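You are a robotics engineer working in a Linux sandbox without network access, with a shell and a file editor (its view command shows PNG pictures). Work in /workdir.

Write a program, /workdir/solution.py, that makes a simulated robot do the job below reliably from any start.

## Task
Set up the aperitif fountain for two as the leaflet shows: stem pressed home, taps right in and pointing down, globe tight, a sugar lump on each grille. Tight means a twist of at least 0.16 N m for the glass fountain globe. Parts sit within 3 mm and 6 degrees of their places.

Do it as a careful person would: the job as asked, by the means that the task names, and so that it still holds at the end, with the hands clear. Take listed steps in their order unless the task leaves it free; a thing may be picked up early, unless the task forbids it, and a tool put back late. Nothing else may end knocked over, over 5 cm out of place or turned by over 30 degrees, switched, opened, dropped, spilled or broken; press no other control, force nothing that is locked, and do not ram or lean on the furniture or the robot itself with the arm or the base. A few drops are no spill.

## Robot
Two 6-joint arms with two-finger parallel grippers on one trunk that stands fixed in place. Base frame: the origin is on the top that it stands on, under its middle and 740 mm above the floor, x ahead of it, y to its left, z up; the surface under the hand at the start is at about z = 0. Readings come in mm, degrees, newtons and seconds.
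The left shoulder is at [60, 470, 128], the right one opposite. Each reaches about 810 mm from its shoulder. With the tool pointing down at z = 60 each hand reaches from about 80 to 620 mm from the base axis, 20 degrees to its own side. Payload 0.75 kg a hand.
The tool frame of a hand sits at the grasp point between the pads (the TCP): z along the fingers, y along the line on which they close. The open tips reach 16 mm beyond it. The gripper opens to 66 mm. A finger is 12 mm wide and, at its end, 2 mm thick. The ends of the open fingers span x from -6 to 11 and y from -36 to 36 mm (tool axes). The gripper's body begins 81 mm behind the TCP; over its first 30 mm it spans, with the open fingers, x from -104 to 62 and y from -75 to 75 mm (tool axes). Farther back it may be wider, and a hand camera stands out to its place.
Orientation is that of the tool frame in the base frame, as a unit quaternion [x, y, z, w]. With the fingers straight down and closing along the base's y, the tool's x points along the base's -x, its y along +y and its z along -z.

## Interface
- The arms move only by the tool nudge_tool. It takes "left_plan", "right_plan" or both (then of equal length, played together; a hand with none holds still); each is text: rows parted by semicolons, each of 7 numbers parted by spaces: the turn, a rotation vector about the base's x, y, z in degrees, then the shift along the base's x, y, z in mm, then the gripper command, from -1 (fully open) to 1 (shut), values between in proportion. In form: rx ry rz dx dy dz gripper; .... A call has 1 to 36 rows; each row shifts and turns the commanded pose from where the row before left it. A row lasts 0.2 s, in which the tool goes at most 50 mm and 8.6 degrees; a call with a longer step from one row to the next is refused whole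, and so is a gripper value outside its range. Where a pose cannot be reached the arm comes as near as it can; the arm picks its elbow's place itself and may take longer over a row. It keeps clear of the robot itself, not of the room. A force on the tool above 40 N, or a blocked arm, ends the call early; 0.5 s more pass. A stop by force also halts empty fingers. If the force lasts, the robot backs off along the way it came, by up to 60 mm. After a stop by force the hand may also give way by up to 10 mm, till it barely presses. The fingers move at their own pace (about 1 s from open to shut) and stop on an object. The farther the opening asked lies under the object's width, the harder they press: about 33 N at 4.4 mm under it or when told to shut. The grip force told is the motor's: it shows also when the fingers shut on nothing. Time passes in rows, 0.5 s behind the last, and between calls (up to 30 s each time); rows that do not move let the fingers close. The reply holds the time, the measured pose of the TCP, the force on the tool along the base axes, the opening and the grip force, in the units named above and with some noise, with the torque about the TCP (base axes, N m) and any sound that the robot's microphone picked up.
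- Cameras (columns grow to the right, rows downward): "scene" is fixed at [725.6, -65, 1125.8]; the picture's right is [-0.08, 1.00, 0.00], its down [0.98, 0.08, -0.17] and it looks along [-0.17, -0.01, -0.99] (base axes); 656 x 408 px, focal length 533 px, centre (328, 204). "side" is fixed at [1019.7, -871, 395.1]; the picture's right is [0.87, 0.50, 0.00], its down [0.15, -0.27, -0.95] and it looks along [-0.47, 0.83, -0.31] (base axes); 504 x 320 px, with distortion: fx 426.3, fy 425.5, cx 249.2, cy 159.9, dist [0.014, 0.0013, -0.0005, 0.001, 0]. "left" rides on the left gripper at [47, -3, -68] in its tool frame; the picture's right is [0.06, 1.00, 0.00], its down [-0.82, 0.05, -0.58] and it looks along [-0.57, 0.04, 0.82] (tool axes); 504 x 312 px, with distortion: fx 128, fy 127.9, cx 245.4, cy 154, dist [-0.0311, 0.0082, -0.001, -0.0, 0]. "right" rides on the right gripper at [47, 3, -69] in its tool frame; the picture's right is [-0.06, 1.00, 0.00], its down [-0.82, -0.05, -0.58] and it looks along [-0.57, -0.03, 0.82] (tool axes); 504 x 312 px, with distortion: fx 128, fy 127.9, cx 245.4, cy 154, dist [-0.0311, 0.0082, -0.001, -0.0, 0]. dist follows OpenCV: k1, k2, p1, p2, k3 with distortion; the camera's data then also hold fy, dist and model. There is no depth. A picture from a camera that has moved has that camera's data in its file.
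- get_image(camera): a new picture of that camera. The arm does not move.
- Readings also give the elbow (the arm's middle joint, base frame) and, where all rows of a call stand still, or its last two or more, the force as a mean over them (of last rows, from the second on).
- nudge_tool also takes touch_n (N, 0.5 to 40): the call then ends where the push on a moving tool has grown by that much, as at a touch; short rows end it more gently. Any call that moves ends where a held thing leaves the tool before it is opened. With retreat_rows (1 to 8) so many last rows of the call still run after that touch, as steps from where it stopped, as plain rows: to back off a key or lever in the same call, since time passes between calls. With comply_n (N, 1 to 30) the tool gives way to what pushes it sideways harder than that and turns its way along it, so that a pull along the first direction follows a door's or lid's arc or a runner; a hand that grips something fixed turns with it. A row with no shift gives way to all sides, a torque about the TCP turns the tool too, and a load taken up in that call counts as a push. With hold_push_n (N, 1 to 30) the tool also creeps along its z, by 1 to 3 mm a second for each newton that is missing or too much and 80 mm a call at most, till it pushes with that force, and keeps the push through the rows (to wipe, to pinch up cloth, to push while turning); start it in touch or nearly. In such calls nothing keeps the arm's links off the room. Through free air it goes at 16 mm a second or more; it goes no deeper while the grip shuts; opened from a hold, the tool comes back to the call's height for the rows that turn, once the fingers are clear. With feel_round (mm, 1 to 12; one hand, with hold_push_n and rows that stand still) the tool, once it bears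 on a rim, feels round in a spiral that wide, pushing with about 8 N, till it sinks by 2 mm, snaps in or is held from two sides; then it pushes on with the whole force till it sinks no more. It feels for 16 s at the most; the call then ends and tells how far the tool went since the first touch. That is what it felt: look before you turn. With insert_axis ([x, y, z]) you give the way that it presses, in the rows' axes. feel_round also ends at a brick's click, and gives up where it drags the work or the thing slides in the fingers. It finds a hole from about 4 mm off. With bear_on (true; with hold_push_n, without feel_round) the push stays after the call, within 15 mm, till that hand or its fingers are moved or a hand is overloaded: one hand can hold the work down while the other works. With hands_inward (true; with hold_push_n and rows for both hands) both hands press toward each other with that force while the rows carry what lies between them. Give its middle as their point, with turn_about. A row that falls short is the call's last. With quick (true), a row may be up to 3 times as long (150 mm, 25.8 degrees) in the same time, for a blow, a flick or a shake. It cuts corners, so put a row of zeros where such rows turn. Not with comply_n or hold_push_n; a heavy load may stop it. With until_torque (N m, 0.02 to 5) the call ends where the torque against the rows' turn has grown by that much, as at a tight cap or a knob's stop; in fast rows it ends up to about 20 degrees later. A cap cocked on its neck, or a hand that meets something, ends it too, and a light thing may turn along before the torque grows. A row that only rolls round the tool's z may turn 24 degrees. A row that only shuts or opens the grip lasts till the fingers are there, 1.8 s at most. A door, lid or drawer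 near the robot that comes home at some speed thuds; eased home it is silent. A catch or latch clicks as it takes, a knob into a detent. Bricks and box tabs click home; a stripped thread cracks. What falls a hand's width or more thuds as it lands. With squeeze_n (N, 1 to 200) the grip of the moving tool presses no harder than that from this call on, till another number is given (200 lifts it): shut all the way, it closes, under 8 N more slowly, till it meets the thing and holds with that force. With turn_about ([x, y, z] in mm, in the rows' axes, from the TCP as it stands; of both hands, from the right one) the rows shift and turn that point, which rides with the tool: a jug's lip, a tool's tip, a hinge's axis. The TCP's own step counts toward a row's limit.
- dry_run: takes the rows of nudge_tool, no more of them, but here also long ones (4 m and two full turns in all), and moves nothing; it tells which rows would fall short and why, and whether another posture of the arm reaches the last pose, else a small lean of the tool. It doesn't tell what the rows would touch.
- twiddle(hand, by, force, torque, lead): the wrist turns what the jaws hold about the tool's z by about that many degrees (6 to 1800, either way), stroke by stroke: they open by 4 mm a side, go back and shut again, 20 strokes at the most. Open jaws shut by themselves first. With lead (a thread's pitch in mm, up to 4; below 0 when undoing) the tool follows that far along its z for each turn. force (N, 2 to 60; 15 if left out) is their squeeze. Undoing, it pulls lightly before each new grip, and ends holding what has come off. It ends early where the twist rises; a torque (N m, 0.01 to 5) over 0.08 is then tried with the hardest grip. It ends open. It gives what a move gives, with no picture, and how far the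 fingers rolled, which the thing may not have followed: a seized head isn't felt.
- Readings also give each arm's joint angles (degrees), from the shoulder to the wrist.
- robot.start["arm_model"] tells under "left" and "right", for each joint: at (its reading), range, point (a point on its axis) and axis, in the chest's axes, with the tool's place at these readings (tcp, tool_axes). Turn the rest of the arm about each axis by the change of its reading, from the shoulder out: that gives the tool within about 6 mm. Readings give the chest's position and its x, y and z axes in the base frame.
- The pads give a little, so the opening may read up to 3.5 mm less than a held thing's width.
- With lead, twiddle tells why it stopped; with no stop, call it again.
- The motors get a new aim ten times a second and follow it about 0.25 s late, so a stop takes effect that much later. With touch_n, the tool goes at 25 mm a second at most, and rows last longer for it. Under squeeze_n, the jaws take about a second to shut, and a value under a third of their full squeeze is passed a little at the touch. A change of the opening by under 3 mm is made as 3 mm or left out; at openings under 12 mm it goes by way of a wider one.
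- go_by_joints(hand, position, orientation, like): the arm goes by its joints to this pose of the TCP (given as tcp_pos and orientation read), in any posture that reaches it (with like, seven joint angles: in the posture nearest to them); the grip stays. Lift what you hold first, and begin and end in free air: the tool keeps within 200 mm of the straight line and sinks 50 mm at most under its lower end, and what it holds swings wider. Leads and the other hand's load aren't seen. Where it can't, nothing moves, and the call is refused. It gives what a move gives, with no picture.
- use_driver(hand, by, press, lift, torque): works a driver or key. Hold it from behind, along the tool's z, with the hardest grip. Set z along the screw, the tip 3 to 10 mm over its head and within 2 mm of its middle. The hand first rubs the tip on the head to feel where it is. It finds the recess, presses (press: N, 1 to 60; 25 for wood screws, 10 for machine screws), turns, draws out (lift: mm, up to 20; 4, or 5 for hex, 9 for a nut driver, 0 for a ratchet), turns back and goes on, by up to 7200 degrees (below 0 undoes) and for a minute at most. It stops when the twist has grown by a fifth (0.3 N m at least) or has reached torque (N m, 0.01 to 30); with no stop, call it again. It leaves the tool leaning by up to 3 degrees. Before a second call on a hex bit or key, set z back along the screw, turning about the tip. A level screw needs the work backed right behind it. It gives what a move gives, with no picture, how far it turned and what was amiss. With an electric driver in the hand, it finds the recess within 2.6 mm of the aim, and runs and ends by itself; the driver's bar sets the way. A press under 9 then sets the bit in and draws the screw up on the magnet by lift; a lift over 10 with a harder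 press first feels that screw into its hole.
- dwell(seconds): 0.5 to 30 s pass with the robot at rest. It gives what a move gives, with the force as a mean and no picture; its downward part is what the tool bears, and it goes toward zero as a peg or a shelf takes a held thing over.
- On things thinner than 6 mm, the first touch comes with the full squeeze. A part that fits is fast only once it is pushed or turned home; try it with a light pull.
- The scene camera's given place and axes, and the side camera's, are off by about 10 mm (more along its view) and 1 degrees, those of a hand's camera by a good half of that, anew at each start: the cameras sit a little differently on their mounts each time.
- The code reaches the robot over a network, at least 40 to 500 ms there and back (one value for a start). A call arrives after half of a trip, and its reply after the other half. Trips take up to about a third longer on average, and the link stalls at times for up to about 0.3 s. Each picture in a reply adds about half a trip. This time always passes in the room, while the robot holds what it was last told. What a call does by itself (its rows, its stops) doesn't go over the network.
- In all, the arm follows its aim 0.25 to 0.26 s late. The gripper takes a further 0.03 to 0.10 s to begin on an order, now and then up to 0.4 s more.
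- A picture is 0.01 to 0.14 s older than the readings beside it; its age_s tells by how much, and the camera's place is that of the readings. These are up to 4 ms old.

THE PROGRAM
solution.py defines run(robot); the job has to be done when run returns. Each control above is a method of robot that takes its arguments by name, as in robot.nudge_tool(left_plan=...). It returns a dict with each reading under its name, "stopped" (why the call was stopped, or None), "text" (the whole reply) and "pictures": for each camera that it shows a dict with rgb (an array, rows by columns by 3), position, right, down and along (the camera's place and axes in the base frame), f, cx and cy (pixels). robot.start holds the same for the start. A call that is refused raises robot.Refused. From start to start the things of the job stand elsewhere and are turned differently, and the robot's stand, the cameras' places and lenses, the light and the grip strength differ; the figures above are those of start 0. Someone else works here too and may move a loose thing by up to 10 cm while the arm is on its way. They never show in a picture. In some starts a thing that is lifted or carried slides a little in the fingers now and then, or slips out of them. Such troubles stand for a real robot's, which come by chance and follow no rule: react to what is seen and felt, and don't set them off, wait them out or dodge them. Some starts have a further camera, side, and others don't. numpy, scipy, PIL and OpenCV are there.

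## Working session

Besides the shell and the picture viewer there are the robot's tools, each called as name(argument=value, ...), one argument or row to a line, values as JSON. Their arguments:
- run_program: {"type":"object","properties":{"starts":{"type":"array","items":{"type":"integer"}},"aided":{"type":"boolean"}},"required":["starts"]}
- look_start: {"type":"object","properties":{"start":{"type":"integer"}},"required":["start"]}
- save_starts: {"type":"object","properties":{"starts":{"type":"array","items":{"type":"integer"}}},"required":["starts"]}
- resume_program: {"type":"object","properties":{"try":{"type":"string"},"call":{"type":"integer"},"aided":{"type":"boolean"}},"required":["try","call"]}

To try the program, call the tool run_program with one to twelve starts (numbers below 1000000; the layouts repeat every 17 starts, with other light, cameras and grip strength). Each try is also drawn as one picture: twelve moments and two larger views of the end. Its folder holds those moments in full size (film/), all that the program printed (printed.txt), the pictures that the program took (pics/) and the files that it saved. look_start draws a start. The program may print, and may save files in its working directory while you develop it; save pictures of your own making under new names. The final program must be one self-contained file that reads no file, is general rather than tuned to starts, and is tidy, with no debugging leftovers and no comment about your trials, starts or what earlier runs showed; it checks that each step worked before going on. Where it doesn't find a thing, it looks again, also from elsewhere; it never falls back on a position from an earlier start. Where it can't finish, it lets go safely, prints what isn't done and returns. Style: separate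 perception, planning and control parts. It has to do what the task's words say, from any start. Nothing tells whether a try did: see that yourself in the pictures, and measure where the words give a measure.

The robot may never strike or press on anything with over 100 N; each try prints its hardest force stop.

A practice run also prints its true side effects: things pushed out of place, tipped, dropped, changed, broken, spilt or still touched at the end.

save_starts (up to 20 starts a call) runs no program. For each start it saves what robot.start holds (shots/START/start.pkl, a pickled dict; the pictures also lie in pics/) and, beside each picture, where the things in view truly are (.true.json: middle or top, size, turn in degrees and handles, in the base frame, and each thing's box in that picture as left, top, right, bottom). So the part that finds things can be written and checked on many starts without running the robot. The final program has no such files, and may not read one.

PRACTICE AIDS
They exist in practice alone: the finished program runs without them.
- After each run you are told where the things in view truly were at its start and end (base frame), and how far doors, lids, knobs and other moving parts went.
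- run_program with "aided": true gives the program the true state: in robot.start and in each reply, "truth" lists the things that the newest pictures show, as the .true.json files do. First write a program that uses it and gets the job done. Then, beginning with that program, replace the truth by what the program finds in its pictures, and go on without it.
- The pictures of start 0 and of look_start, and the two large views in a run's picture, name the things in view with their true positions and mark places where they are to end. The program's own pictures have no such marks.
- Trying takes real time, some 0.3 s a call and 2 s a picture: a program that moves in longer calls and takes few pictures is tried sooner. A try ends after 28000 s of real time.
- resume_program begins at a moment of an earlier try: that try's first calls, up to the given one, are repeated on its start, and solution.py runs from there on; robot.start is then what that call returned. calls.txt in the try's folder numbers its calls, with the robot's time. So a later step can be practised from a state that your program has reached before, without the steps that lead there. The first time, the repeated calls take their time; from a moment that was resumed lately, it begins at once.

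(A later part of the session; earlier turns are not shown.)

View /workdir/v/a.jpg

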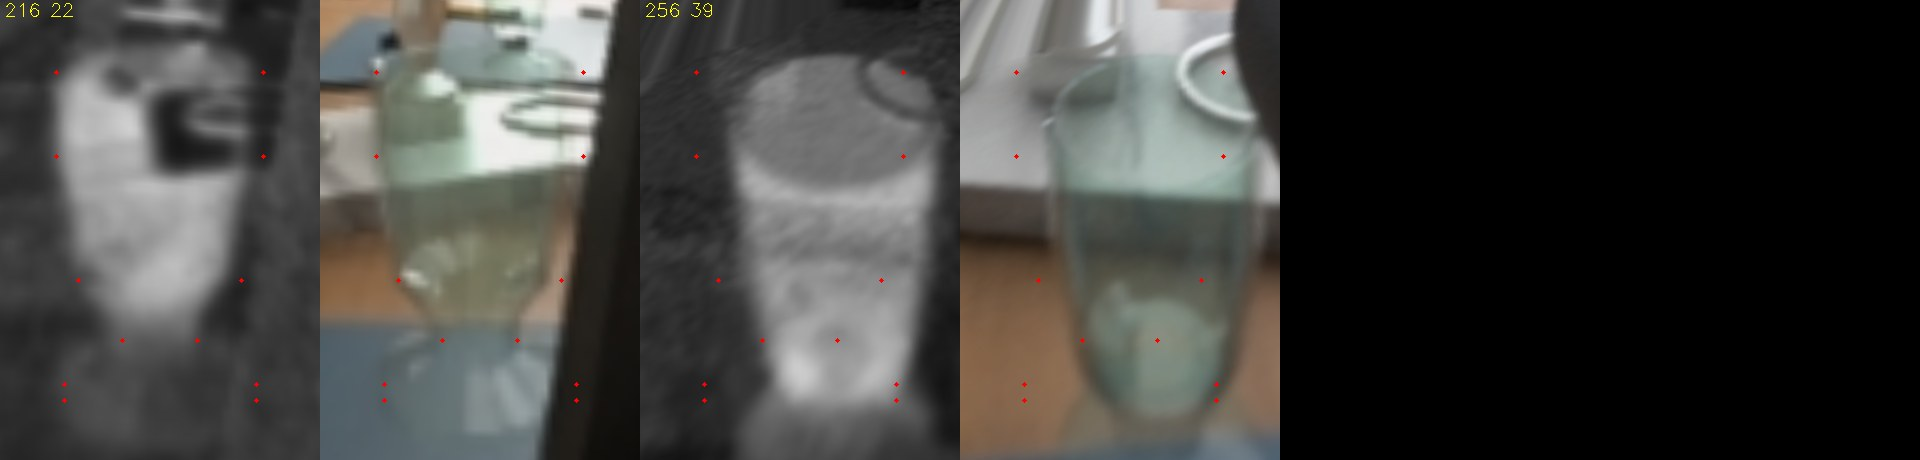

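```bash
cd /workdir; ls; ls src exp; wc -l src/*
```

```text
__pycache__
ba.py
build.sh
crop.py
dev.py
exp
fit1.py
fit2.py
fit3.py
fit4.py
fit5.py
fit6.py
fit_finger.py
g1.py
g2.py
g3.py
ov.py
parts_dev.py
pics
rect.py
runs
shapes_dev.py
shots
solution.py
src
src_ctx4
start0
t1.py
t2.py
t3.py
t4.py
t5.py
t6.py
t7.py
t8.py
tools_show.py
v
exp:
a1.py
common.py
gather.py
jit.py
jit2.py
resume.txt
s1.py
s2.py
skip.txt

src:
01_geometry.py
02_arm.py
03_shape.py
04_parts.py
04_parts2.py
05_picture.py
06_belief.py
07_search.py
08_room.py
09_space.py
10_grasp.py
11_hand.py
12_job.py
kin0.py
  131 src/01_geometry.py
   69 src/02_arm.py
  152 src/03_shape.py
   94 src/04_parts.py
  136 src/04_parts2.py
  207 src/05_picture.py
  233 src/06_belief.py
   62 src/07_search.py
   87 src/08_room.py
  123 src/09_space.py
  134 src/10_grasp.py
  179 src/11_hand.py
  212 src/12_job.py
  129 src/kin0.py
 1948 total
```

```bash
cd /workdir; cat src/00_* src/01_geometry.py src/02_arm.py src/03_shape.py src/04_parts.py src/04_parts2.py
```

```text
"""Sets up the aperitif fountain in the order of its leaflet.

Stem, glasses, grilles, sugar lumps, taps, keys and globe are put on the plinth one after the
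other. The file has four parts:

  models      the arms, the grippers and the parts, as geometry
  perception  finds the parts and keeps track of them and of the hands' true places
  planning    chooses grips, postures and paths that reach and that touch nothing
  control     moves the soft arms exactly, and does and checks the steps of the job

Lengths are in mm, angles in degrees unless a name says otherwise, poses are 4 x 4 matrices.
"""
import copy
import dataclasses
import functools
import itertools

import cv2
import numpy as np
from scipy.spatial import ConvexHull
from scipy.spatial.distance import cdist
from scipy.spatial.transform import Rotation

# ======================================================================================
# Models
# ======================================================================================

X, Y, Z = np.eye(3)
RAD = np.pi / 180


def unit(v):
    v = np.asarray(v, float)
    return v / np.maximum(np.linalg.norm(v, axis=-1, keepdims=True), 1e-12)


def norm(v):
    return np.linalg.norm(v, axis=-1)


def shift(v):
    """The pose, or poses, that shift by v."""
    v = np.asarray(v, float)
    pose = np.tile(np.eye(4), v.shape[:-1] + (1, 1))
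    pose[..., :3, 3] = v
    return pose


def turn(axis, angle=1.0):
    """The pose, or poses, that turn about the origin by the rotation vector axis * angle."""
    vector = np.asarray(axis, float) * np.asarray(angle, float)[..., None]
    pose = shift(np.zeros_like(vector))
    matrices = Rotation.from_rotvec(vector.reshape(-1, 3), degrees=True).as_matrix()
    pose[..., :3, :3] = matrices.reshape(vector.shape + (3,))
    return pose


def turn_about(point, axis, angle=1.0):
    return shift(point) @ turn(axis, angle) @ shift(-np.asarray(point))


def frame(origin, z, x):
    """The pose at origin with that z axis, and its x axis as near to x as can be."""
    z = unit(z)
    y = unit(np.cross(z, x))
    pose = shift(np.broadcast_to(origin, y.shape))
    pose[..., :3, 0], pose[..., :3, 1], pose[..., :3, 2] = np.cross(y, z), y, z
    return pose


def inverse(pose):
    return np.linalg.inv(pose)


def place(pose):
    return pose[..., :3, 3]


def apply(pose, points):
    """Points moved by a pose; with many poses, all points by each of them."""
    points = np.asarray(points, float)
    if points.ndim == 1:
        return pose[..., :3, :3] @ points + place(pose)
    return points @ np.swapaxes(pose[..., :3, :3], -1, -2) + place(pose)[..., None, :]


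def rotation_vector(pose):
    matrices = pose[..., :3, :3]
    vectors = Rotation.from_matrix(matrices.reshape(-1, 3, 3)).as_rotvec(degrees=True)
    return vectors.reshape(matrices.shape[:-1])


def difference(a, b):
    """The shift and the turn, in outer axes, that lead from pose b to pose a."""
    return np.concatenate([place(a) - place(b), rotation_vector(a @ inverse(b))], -1)


def nudged(pose, step):
    """The pose shifted by step[:3] and turned about its own origin by step[3:], in outer axes."""
    step = np.asarray(step, float)
    moved = turn(step[..., 3:]) @ pose
    moved[..., :3, 3] = place(pose) + step[..., :3]
    return moved


def distance(a, b):
    """How far two poses are apart, in mm and in degrees."""
    d = difference(a, b)
    return norm(d[..., :3]), norm(d[..., 3:])


def angle_between(a, b):
    return np.arccos(np.clip((unit(a) * unit(b)).sum(-1), -1, 1)) / RAD


def heading(v):
    return np.arctan2(v[..., 1], v[..., 0]) / RAD


def twists(pose):
    """The motions of space (as speed at the origin and spin) of the six steps of nudged."""
    return np.block([[np.eye(3), np.cross(place(pose), np.eye(3)).T * RAD],
                     [np.zeros((3, 3)), np.eye(3) * RAD]])


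def carried(pose):
    """The matrix that takes motions of space from the axes of a pose to the outer axes."""
    r = pose[:3, :3]
    return np.block([[r, np.cross(place(pose), r.T).T], [np.zeros((3, 3)), r]])


class Arm:
    """The six joints of one arm: waist, shoulder, elbow, forearm roll, wrist pitch, wrist roll."""

    def __init__(self, start, hand):
        model = start["arm_model"][hand]
        used = [i for i, axis in enumerate(model["axis"]) if norm(axis) > 0]
        points = np.array(model["point"])[used] + start["chest position"]
        tcp = np.add(model["tcp"], start["chest position"])
        self.hand = hand
        self.sense = np.sign(model["axis"][0][2])
        self.limits = np.array(model["range"])[used]
        self.shoulder = points[1]
        self.upper, self.fore = norm(points[2] - points[1]), norm(points[4] - points[2])
        self.tool = norm(tcp - points[4])
        self.bend = angle_between(points[2] - points[1], Z) - model["at"][used[1]]

    def links(self, q):
        """The poses of the six links, each on its joint's axis, and of the TCP."""
        q = np.moveaxis(np.asarray(q, float), -1, 0)
        waist = shift(self.shoulder) @ turn(Z, self.sense * q[0])
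        upper = waist @ turn(Y, q[1] + self.bend)
        elbow = upper @ shift(Z * self.upper) @ turn(Y, q[2] - self.bend)
        fore = elbow @ shift(Z * self.fore) @ turn(Z, self.sense * q[3])
        wrist = fore @ turn(Y, q[4])
        hand = wrist @ turn(Z, self.sense * q[5])
        return waist, upper, elbow, fore, wrist, hand, hand @ shift(Z * self.tool)

    def tcp(self, q):
        return self.links(q)[-1]

    def joint_twists(self, q):
        """The motion of space for one degree of each joint, as columns."""
        axes = (self.sense * Z, Y, Y, self.sense * Z, Y, self.sense * Z)
        spins = np.array([link[:3, :3] @ axis for link, axis in zip(self.links(q), axes)])
        origins = np.array([place(link) for link in self.links(q)[:6]])
        return np.hstack([np.cross(origins, spins), spins]).T * RAD

    def solve(self, poses):
        """Both postures (wrist bent down, wrist bent up) for each pose; NaN where there is none."""
        wrist = place(poses) - poses[..., :3, 2] * self.tool - self.shoulder
        span = norm(wrist)
        reached = span < self.upper + self.fore
        slope = angle_between(wrist, Z)

        def corner(near, far):
            return np.arccos(np.clip((near ** 2 + span ** 2 - far ** 2) / (2 * near * span), -1, 1)) / RAD

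        waist = heading(wrist)
        shoulder = slope - corner(self.upper, self.fore) - self.bend
        forearm = slope + corner(self.fore, self.upper)
        m = np.swapaxes(turn(Z, waist) @ turn(Y, forearm), -1, -2) @ poses
        postures = []
        for side in (1, -1):
            pitch = side * np.arccos(np.clip(m[..., 2, 2], -1, 1)) / RAD
            roll = np.arctan2(side * m[..., 1, 2], side * m[..., 0, 2]) / RAD
            spin = np.arctan2(side * m[..., 2, 1], -side * m[..., 2, 0]) / RAD
            q = np.stack([self.sense * waist, shoulder, forearm - shoulder,
                          self.sense * roll, pitch, self.sense * spin], -1)
            inside = reached & np.all((q > self.limits[:, 0]) & (q < self.limits[:, 1]), -1)
            postures.append(np.where(inside[..., None], q, np.nan))
        return np.stack(postures)

    def nearest(self, poses, like):
        """For each pose the posture that is nearest to like."""
        both = self.solve(poses)
        apart = np.nan_to_num(np.abs(both - like).sum(-1), nan=np.inf)
        return np.where((apart[0] <= apart[1])[..., None], both[0], both[1])


def along(a, b, step):
    """Points spread evenly between a and b, without the ends."""
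    count = sample_count(norm(np.subtract(b, a)), step)
    return np.add(a, np.outer((np.arange(count) + 0.5) / count, np.subtract(b, a)))


def sample_count(length, step):
    return max(1, int(round(length / step)))


def rectangle(length, width):
    return np.array([[1, 1], [-1, 1], [-1, -1], [1, -1]]) * [length / 2, width / 2]


def circle(radius, count):
    angles = (np.arange(count) + 0.5) * 2 * np.pi / count
    return radius * np.stack([np.cos(angles), np.sin(angles), np.zeros(count)], 1)


class Shape:
    """A rigid body as sharp edges and turned surfaces (to see it) and convex solids (to touch it)."""

    FACETS = 12

    def __init__(self, step, shade=0, glassy=False):
        self.step = step
        self.shade = shade                  # -1: darker than what lies behind it, 1: brighter
        self.glassy = glassy                # seen by its green tint alone
        self.rims = np.zeros((0, 4, 3))     # point, tangent and the normals of both faces
        self.limbs = np.zeros((0, 3, 3))    # centre, axis and (radius, normal outward, normal along)
        self.planes = np.zeros((0, self.FACETS + 2, 4))
        self.opaque = np.zeros(0, bool)
        self.corners = []

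    def edge(self, a, b, normal_a, normal_b, at=np.eye(4)):
        rows = [[p, unit(np.subtract(b, a)), unit(normal_a), unit(normal_b)] for p in along(a, b, self.step)]
        return self._add_rims(np.array(rows), at)

    def solid(self, corners, at=np.eye(4), opaque=True):
        """Adds the convex hull of some corners."""
        corners = apply(at, corners)
        planes = ConvexHull(corners).equations
        planes = planes[np.unique(planes.round(3), axis=0, return_index=True)[1]]
        width = max(len(planes), self.planes.shape[1])
        self.planes = np.concatenate([self.planes[:, np.arange(width) % self.planes.shape[1]],
                                      planes[None, np.arange(width) % len(planes)]])
        self.opaque = np.append(self.opaque, opaque)
        self.corners.append(corners)
        return self

    def prism(self, outline, low, high, at=np.eye(4)):
        """Adds an upright prism over a convex outline that runs anticlockwise."""
        ring = np.column_stack([outline, np.zeros(len(outline))])
        following = np.roll(ring, -1, 0)
        walls = unit(np.cross(following - ring, Z))
        for a, b, wall, before in zip(ring, following, walls, np.roll(walls, 1, 0)):
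            self.edge(a + low * Z, b + low * Z, wall, -Z, at).edge(a + high * Z, b + high * Z, wall, Z, at)
            if angle_between(wall, before) > 40:
                self.edge(a + low * Z, a + high * Z, wall, before, at)
        return self.solid(np.vstack([ring + low * Z, ring + high * Z]), at)

    def box(self, length, width, low, high, at=np.eye(4)):
        return self.prism(rectangle(length, width), low, high, at)

    def mouth(self, outline, at):
        """Adds the rim of a hole in a face; at is the hole's middle with z out of the face."""
        ring = np.column_stack([np.asarray(outline)[:, :2], np.zeros(len(outline))])
        for a, b in zip(ring, np.roll(ring, -1, 0)):
            self.edge(a, b, Z, Z, at)
        return self

    def turned(self, profile, at=np.eye(4), opaque=True):
        """Adds a body of revolution about z; the profile of (radius, z) runs up its outside."""
        for a, b in zip(profile, profile[1:]):
            if b[1] > a[1]:
                self.solid(np.vstack([circle(r, self.FACETS) + Z * z for r, z in (a, b)]), at, opaque)
        return self._add_surface(np.array(profile, float), at)

    def tube(self, inner, outer, low, high):
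        """Adds a round wall about z."""
        spokes = circle(1, self.FACETS) * 1.02
        for pair in zip(spokes, np.roll(spokes, 1, 0)):
            self.solid([spoke * r + Z * z for spoke in pair for r in (inner, outer) for z in (low, high)], opaque=False)
        return self._add_surface(np.array([(outer, low), (outer, high), (inner, high)]), np.eye(4))

    def _add_surface(self, profile, at):
        runs = np.diff(profile, axis=0)
        normals = unit(np.stack([runs[:, 1], -runs[:, 0]], 1))
        for (radius, z), a, b in zip(profile[1:], normals, normals[1:]):
            out = circle(1, max(10, sample_count(2 * np.pi * radius, self.step)))
            faces = [out * n[0] + Z * n[1] for n in (a, b)]
            self._add_rims(np.stack([out * radius + Z * z, np.cross(Z, out), *faces], 1), at)
        for a, b, normal in zip(profile, profile[1:], normals):
            if normal[0] > 0.01:
                rows = [[apply(at, Z * z), at[:3, 2], [radius, *normal]] for radius, z in along(a, b, self.step)]
                self.limbs = np.concatenate([self.limbs, rows])
        return self

    def _add_rims(self, rows, at):
        rows = rows @ at[:3, :3].T
        rows[:, 0] += place(at)
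        self.rims = np.concatenate([self.rims, rows])
        return self

    def finish(self):
        corners = np.vstack(self.corners)
        self.middle = (corners.min(0) + corners.max(0)) / 2
        self.radius = norm(corners - self.middle).max()
        self.hull = corners[ConvexHull(corners).vertices]
        return self

    def clearance(self, points):
        """How far points in the shape's own axes lie outside it; never too much."""
        flat = points.reshape(-1, 3)
        heights = flat @ self.planes[..., :3].reshape(-1, 3).T + self.planes[..., 3].ravel()
        return heights.reshape(len(flat), *self.planes.shape[:2]).max(2).min(1).reshape(points.shape[:-1])

    def hides(self, eye, points, slack=0.35):
        """Which points, in the shape's own axes, it hides from the eye."""
        planes = self.planes[self.opaque]
        if not len(planes) or not len(points):
            return np.zeros(len(points), bool)
        start = planes[..., :3] @ eye + planes[..., 3] + slack
        rate = ((points - eye) @ planes[..., :3].reshape(-1, 3).T).reshape(-1, *start.shape)
        crossing = -start / np.where(np.abs(rate) < 1e-9, 1e-9, rate)
        enter = np.where(rate <= -1e-9, crossing, 0).max(2)
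        leave = np.where(rate > -1e-9, crossing, 1).min(2)
        return (enter < leave).any(1)

    def outline(self, eye):
        """The edges seen from an eye in the shape's own axes: points, tangents, outward directions.

        The outward direction is zero for an edge that is not on the contour; a blunt edge shows only there.
        """
        point, tangent, face_a, face_b = np.moveaxis(self.rims, 1, 0)
        view = unit(eye - point)
        facing = np.stack([(face_a * view).sum(1), (face_b * view).sum(1)])
        outward = np.where(facing.min(0)[:, None] < 0.05, face_a + face_b, 0)
        blunt = (1e-6 < norm(face_a - face_b)) & (norm(face_a - face_b) < 0.55)
        shown = np.where(blunt, facing[0] * facing[1] < 0, facing.max(0) > 0.05)
        rows = [np.stack([point, tangent, outward], 1)[shown]]
        centre, axis, (radius, across, lengthwise) = self.limbs[:, 0], self.limbs[:, 1], self.limbs[:, 2].T[..., None]
        height = ((eye - centre) * axis).sum(1, keepdims=True)
        radial = eye - centre - axis * height
        cosine = (radius - lengthwise * height / across) / np.maximum(norm(radial), 1e-6)[:, None]
        sine = np.sqrt(np.maximum(1 - cosine ** 2, 0))
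        for side in (1, -1):
            out = unit(radial) * cosine + np.cross(axis, unit(radial)) * side * sine
            limb = [centre + out * radius, axis * across - out * lengthwise, out * across + axis * lengthwise]
            rows.append(np.stack(limb, 1)[np.abs(cosine[:, 0]) < 0.97])
        rows = np.concatenate(rows)
        return np.moveaxis(rows[~self.hides(eye, rows[:, 0])], 1, 0)


def finger_shape(side):
    """One finger, with the origin on the tool's axis moved out by half of the opening."""
    def p(x, y, z):
        return np.array([x, side * y, z])

    shape, inner = Shape(1.0, shade=-1), -side * Y
    shape.edge(p(-2.4, 0, 16), p(-27.8, 7, -55), inner, -X)
    shape.edge(p(7.4, 2.1, 16), p(18.4, 25.7, -38), X, Z - inner)
    shape.edge(p(-2.4, 0, 16), p(7.4, 0, 16), inner, Z)
    shape.edge(p(-19.5, 7.7, -65), p(-19.5, 7.7, -78), inner, -X)
    shape.edge(p(0.7, 1.9, -3.3), p(-18.3, 7.3, -55.4), inner, inner)
    shape.edge(p(15.9, 7.3, -55.4), p(-18.3, 7.3, -55.4), inner, inner)
    spokes = np.array([[np.cos(a), 0, np.sin(a)] for a in np.linspace(-60, 20, 12) * RAD])
    bulge = p(16.1, 26.7, -49) + 10.27 * spokes
    for a, b, spoke in zip(bulge, bulge[1:], spokes):
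        shape.edge(a, b, spoke, -inner)
    blade = [p(-2.4, 0, 16), p(7.4, 0, 16), p(-2.4, 2.1, 16), p(7.4, 2.1, 16),
             p(17.5, 5.4, -38), p(18.4, 25.7, -38), p(-27.8, 7, -55), p(-24, 26.7, -55), p(16, 7, -55)]
    root = [p(x, y, z) for y in (7.7, 26.7) for x, z in ((22, -41), (26.4, -49), (20, -81), (-19.5, -81), (-19.5, -50))]
    return shape.solid(blade).solid(root).finish()


FINGERS = {side: finger_shape(side) for side in (1, -1)}

EYE, GAZE = np.array([47, 0, -68]), unit([-0.57, 0, 0.82])    # about where the camera sits and looks, in tool axes

# Balls that cover the gripper and one finger (y from the pad outward): x, y, z, radius, margin.
GRIPPER_BALLS = np.array([[0, y, -92, 20, 7] for y in (-62, -37, -12, 12, 37, 62)] + [
    [-82, 0, -104, 28, 7], [-50, 0, -112, 22, 7], [52, 0, -76, 14, 6], [35, 0, -88, 11, 6],
    [0, 0, -125, 32, 8], [0, 0, -160, 30, 8], [0, 0, -200, 36, 10]], float)
FINGER_BALLS = np.array([
    [-0.4, 1.2, 14, 2, 0.8], [5.4, 1.2, 14, 2, 0.8], [-1, 2, 10, 3, 0.8], [5, 2, 10, 3, 0.8],
    [-2, 3.2, 5, 4, 0.8], [5.5, 3.2, 5, 4, 0.8], [-4, 5.8, -3, 5.2, 1], [6, 5.8, -3, 5.2, 1],
    [-6, 9.5, -15, 7.5, 1.5], [6.5, 9.5, -15, 7.5, 1.5], [-9, 13.5, -30, 10, 2], [7, 13.5, -30, 10, 2],
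    [-16, 17, -49, 12, 3], [0, 17, -49, 12, 3], [15, 17, -49, 12, 3], [-9, 17, -69, 13, 3], [9, 17, -69, 13, 3]])


def gripper_balls(gap):
    fingers = [(FINGER_BALLS + [0, gap / 2, 0, 0, 0]) * [1, side, 1, 1, 1] for side in (1, -1)]
    return np.vstack([GRIPPER_BALLS, *fingers])


def arm_balls(arm, joints, at_tool):
    """Centres, radii and margins of balls that cover an arm, and of those given in its tool's axes."""
    links = arm.links(joints)
    upper = np.outer(np.linspace(0.3, 1, 6), Z * arm.upper)
    fore = np.outer(np.linspace(0.15, 0.87, 7), Z * arm.fore)
    centres = [apply(links[1], upper), apply(links[2], fore), apply(links[-1], at_tool[:, :3])]
    return (np.concatenate(centres, -2), np.concatenate([[45] * 6, [34] * 7, at_tool[:, 3]]),
            np.concatenate([[15] * 13, at_tool[:, 4]]))


class Balls:
    """Balls in the room, which can be in the way like a shape."""

    def __init__(self, centres, radii):
        self.centres, self.radii = centres, radii
        self.middle = centres.mean(0)
        self.radius = (norm(centres - self.middle) + radii).max()

    def clearance(self, points):
        return (cdist(points, self.centres) - self.radii).min(1)

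    def hides(self, eye, points, slack=0.0):
        rays, centres = points - eye, self.centres - eye
        reach, lengths = rays @ centres.T, (rays * rays).sum(1)[:, None]
        share = np.clip(reach / lengths, 0, 1)
        return ((centres * centres).sum(1) - 2 * share * reach + share ** 2 * lengths < (self.radii - slack) ** 2).any(1)


class Kind:
    """A kind of thing: its shape, how it can lie, where it can be pinched, and its symmetry."""

    def __init__(self, name, shape, least_match=0.45, ups=(), pinches=(), alike=(np.eye(4),)):
        self.name, self.shape, self.least_match = name, shape.finish(), least_match
        self.ups = ups              # its own directions that may point up when it lies about
        self.pinches = pinches      # middle, closing axis, width and cost
        self.alike = np.array(alike)
        points = shape.rims[:, 0]
        chosen = [points[0]]
        while len(chosen) < 40 and cdist(points, chosen).min(1).max() > 7:
            chosen.append(points[cdist(points, chosen).min(1).argmax()])
        self.balls = np.array([[*point, 3, 0] for point in chosen])


def rounded(length, width, radii):
    """A rectangle with round corners of one radius at +x and another at -x."""
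    outline = []
    for quarter, corner in enumerate(rectangle(2, 2)):
        radius, angles = radii[int(corner[0] < 0)], (quarter + np.linspace(0, 1, 7)) * np.pi / 2
        outline.extend(corner * [length / 2 - radius, width / 2 - radius] + radius * np.stack([np.cos(angles), np.sin(angles)], 1))
    return np.array(outline)


SLAB, SOCKET_TOP, RING_X, BOARD_TOP = 19.5, 38.0, 70.0, 8.0
HEAD_END, HEAD_TOP, TAP_HEIGHT, BARREL_X = 22.0, 155.8, 144.0, 48.0


def plinth_shape():
    shape = Shape(2.0).prism(rounded(250, 120, (45, 29)), 0, SLAB).box(33.8, 27.4, SLAB, SOCKET_TOP)
    shape.mouth(rectangle(21, 15), shift(Z * SOCKET_TOP))
    for side in (1, -1):
        shape.turned([(0, SLAB), (28.8, SLAB), (28.1, 24.4), (0, 24.4)], shift(X * side * RING_X))
        shape.mouth(circle(25.1, 40), shift([side * RING_X, 0, 24.4]))
    return shape


def board_shape(side):
    """The board on the left (side 1) or right (side -1) with the holders on it."""
    shape = Shape(3.0).box(290, 270, 0, BOARD_TOP).box(9.5, 19.6, BOARD_TOP, 29, shift([-36.7 * side, -25, 0]))
    for x in (20, 90):
        shape.turned([(11, BOARD_TOP), (11, 22), (0, 22)], shift([x * side, -25, 0]))
    if side > 0:
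        return shape.box(34, 28, BOARD_TOP, 21.5, shift([-30, 70, 0]))
    return shape.turned([(26, BOARD_TOP), (26, 13.7), (0, 13.7)], shift(65 * Y))


def leaflet_shape():
    """The leaning card, from the middle of its lower edge; x points out of its face."""
    shape = Shape(8.0).box(4, 420, 0, 297, turn(Y, -27) @ shift(-2 * X))
    return shape.solid([(x, y, z) for y in (-210, 210) for x, z in ((-5, 0), (-140, 262), (-195, 0))], opaque=False)


def stem_shape():
    shape = Shape(1.5).box(20, 13.4, 2, 18.2).box(2 * HEAD_END, 24.8, 132.2, HEAD_TOP)
    shape.turned([(0, 18.2), (17, 18.2), (17, 22.4), (7.5, 30.3), (8, 40), (12.4, 55.2), (7.15, 86.6),
                  (7.25, 100), (7.05, 117.5), (12, 132.2)]).turned([(5, HEAD_TOP), (5, 167), (0, 167)])
    for side in (1, -1):
        shape.mouth(rectangle(11.7, 11.7), frame([side * HEAD_END, 0, TAP_HEIGHT], side * X, Z))
    return shape


def glass_shape():
    profile = [(0, 0), (24, 0), (24, 4), (9.4, 14.8), (20.3, 30), (25.8, 61), (25.9, 82), (0, 82)]
    return Shape(1.5, shade=1, glassy=True).turned(profile)


def grille_shape():
    return Shape(1.5).turned([(0, 0), (20, 0), (20, 7), (29.2, 7), (29.2, 10)]).tube(27.8, 29.2, 10, 16)


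def tap_shape():
    """From the face of its collar, with x along the pipe."""
    pipe, barrel = frame(np.zeros(3), X, Y), shift(X * BARREL_X)
    shape = Shape(1.0).box(10, 10, -17.3, 0, pipe).turned([(0, 0), (8.8, 0), (8.8, 2.2), (5.65, 2.2), (5.65, 39)], pipe)
    shape.turned([(0, -20.7), (3, -20.7), (4.7, -8.7), (10, -8.7), (10, 12.3), (0, 12.3)], barrel)
    return shape.mouth(circle(6, 16), barrel @ shift(12.3 * Z))


def key_shape():
    shape = Shape(1.0).box(27.4, 4.6, 21, 29.5)
    return shape.turned([(0, 0), (2.7, 0), (4, 2), (4, 15.5), (8, 15.5), (8, 17), (7, 17), (7, 30), (0, 30)])


def globe_shape():
    shape = Shape(2.0).turned([(0, 0), (19, 0), (19, 14), (0, 14)])
    shape.turned([(19, 14), (34.8, 22.7), (46.3, 36.2), (50, 51.8), (46.3, 67.5), (37, 78.7), (28, 86)], opaque=False)
    return shape.turned([(0, 86), (28, 86), (28, 104), (0, 104)]).mouth(circle(23.3, 40), shift(104 * Z))


def leaning(angle):
    return turn(Y, angle)[:3, 2]


def around(middle, axis, first, width, cost, angles):
    """Pinches across a round piece, with the closing axis turned from the first by some angles."""
    return [(middle, apply(turn(axis, angle), first), width, cost) for angle in angles]


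HALF_TURN, ROUND = turn(Z, [0, 180]), turn(Z, np.arange(0, 360, 15))

PLINTH = Kind("plinth", plinth_shape(), pinches=[(32 * Z, X, 33.8, 0), (32 * Z, Y, 27.4, 0)])
BOARDS = {"left": Kind("left board", board_shape(1)), "right": Kind("right board", board_shape(-1))}
LEAFLET = Kind("leaflet", leaflet_shape())
STEM = Kind("stem", stem_shape(), 0.35, [Y, X, Z], alike=HALF_TURN,
            pinches=around(101 * Z, Z, X, 14.4, 0, range(0, 180, 15)) + [(144 * Z, X, 44, 0.7), (144 * Z, Y, 24.8, 0.7)])
GLASS = Kind("glass", glass_shape(), 0.35, [Z, leaning(15), X], [(69 * Z, Y, 51.7, 0)], ROUND)
GRILLE = Kind("grille", grille_shape(), 0.42, [Z, leaning(17)], [(12 * Z, Y, 58.4, 0)], ROUND)
LUMP = Kind("sugar lump", Shape(1.5).box(27, 18, -5.8, 5.8), 0.45, [Z, Y, X], [(3.5 * Z, Y, 18, 0), (3.5 * Z, X, 27, 0.2)],
            turn([0 * Z, X, Y, Z], 180))
TAP = Kind("tap", tap_shape(), 0.35, [Z, leaning(15), Y, -Y, -Z],
           around(23 * X, X, Y, 11.3, 0.2, range(0, 180, 15)) + around([BARREL_X, 0, 1.5], Z, Y, 20, 0, range(-45, 46, 15)))
KEY = Kind("key", key_shape(), 0.33, [Z, [0.3, 1, 0], [-0.3, 1, 0], Y, -Z], alike=HALF_TURN,
           pinches=around(24 * Z, Z, Y, 14, 0, (-15, 0, 15)) + [(25.2 * Z, X, 27.4, 0.3)])
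GLOBE = Kind("globe", globe_shape(), 0.42, [Z, leaning(55), leaning(103), leaning(113)], [(96 * Z, Y, 56, 0)], ROUND)
FLAT = (PLINTH, *BOARDS.values())


@dataclasses.dataclass
class Fit:
    """How a kind of part is handled and goes into its seat."""
    way: np.ndarray     # out of the seat, in the part's axes
    tip: np.ndarray     # the point that goes in first
    depth: float        # how far it goes in
    probe: float        # the push with which it seeks the mouth, in N
    force: float        # the most push with which it goes home, in N
    squeeze: float      # in N
    weight: float       # in N


FITS = {STEM: Fit(Z, 2 * Z, 16, 6, 28, 200, 1.5),
        GLASS: Fit(Z, 0 * Z, 5, 2, 2, 18, 0.8),
        GRILLE: Fit(Z, 0 * Z, 7, 0, 0, 15, 0.3),
        LUMP: Fit(Z, -5.8 * Z, 6, 0, 0, 8, 0),
        TAP: Fit(X, -17.3 * X, 17.3, 4, 10, 200, 0.4),
        KEY: Fit(Z, 0 * Z, 15.5, 4, 14, 200, 0.1),
        GLOBE: Fit(Z, 0 * Z, 11, 3, 3, 25, 2),
        PLINTH: Fit(Z, 0 * Z, 0, 0, 0, 200, 0)}


@dataclasses.dataclass(eq=False)
class Seat:
    """A place for a part on the thing that takes it."""
    host: object
    local: np.ndarray

    def pose(self):
        return self.host.pose() @ self.local


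# The leaflet's steps in their order: the part, the kind of thing that takes it, and its places on each of those.
STEPS = ((STEM, PLINTH, [shift(20.3 * Z)]),
         (GLASS, PLINTH, [shift([side * RING_X, 0, SLAB]) for side in (1, -1)]),
         (GRILLE, GLASS, [shift(75 * Z)]),
         (LUMP, GRILLE, [shift(15.8 * Z)]),
         (TAP, STEM, HALF_TURN @ shift([HEAD_END, 0, TAP_HEIGHT])),
         (KEY, TAP, [shift([BARREL_X, 0, -3.2])]),
         (GLOBE, STEM, [shift(HEAD_TOP * Z)]))cat: 'src/00_*': No such file or directory
```

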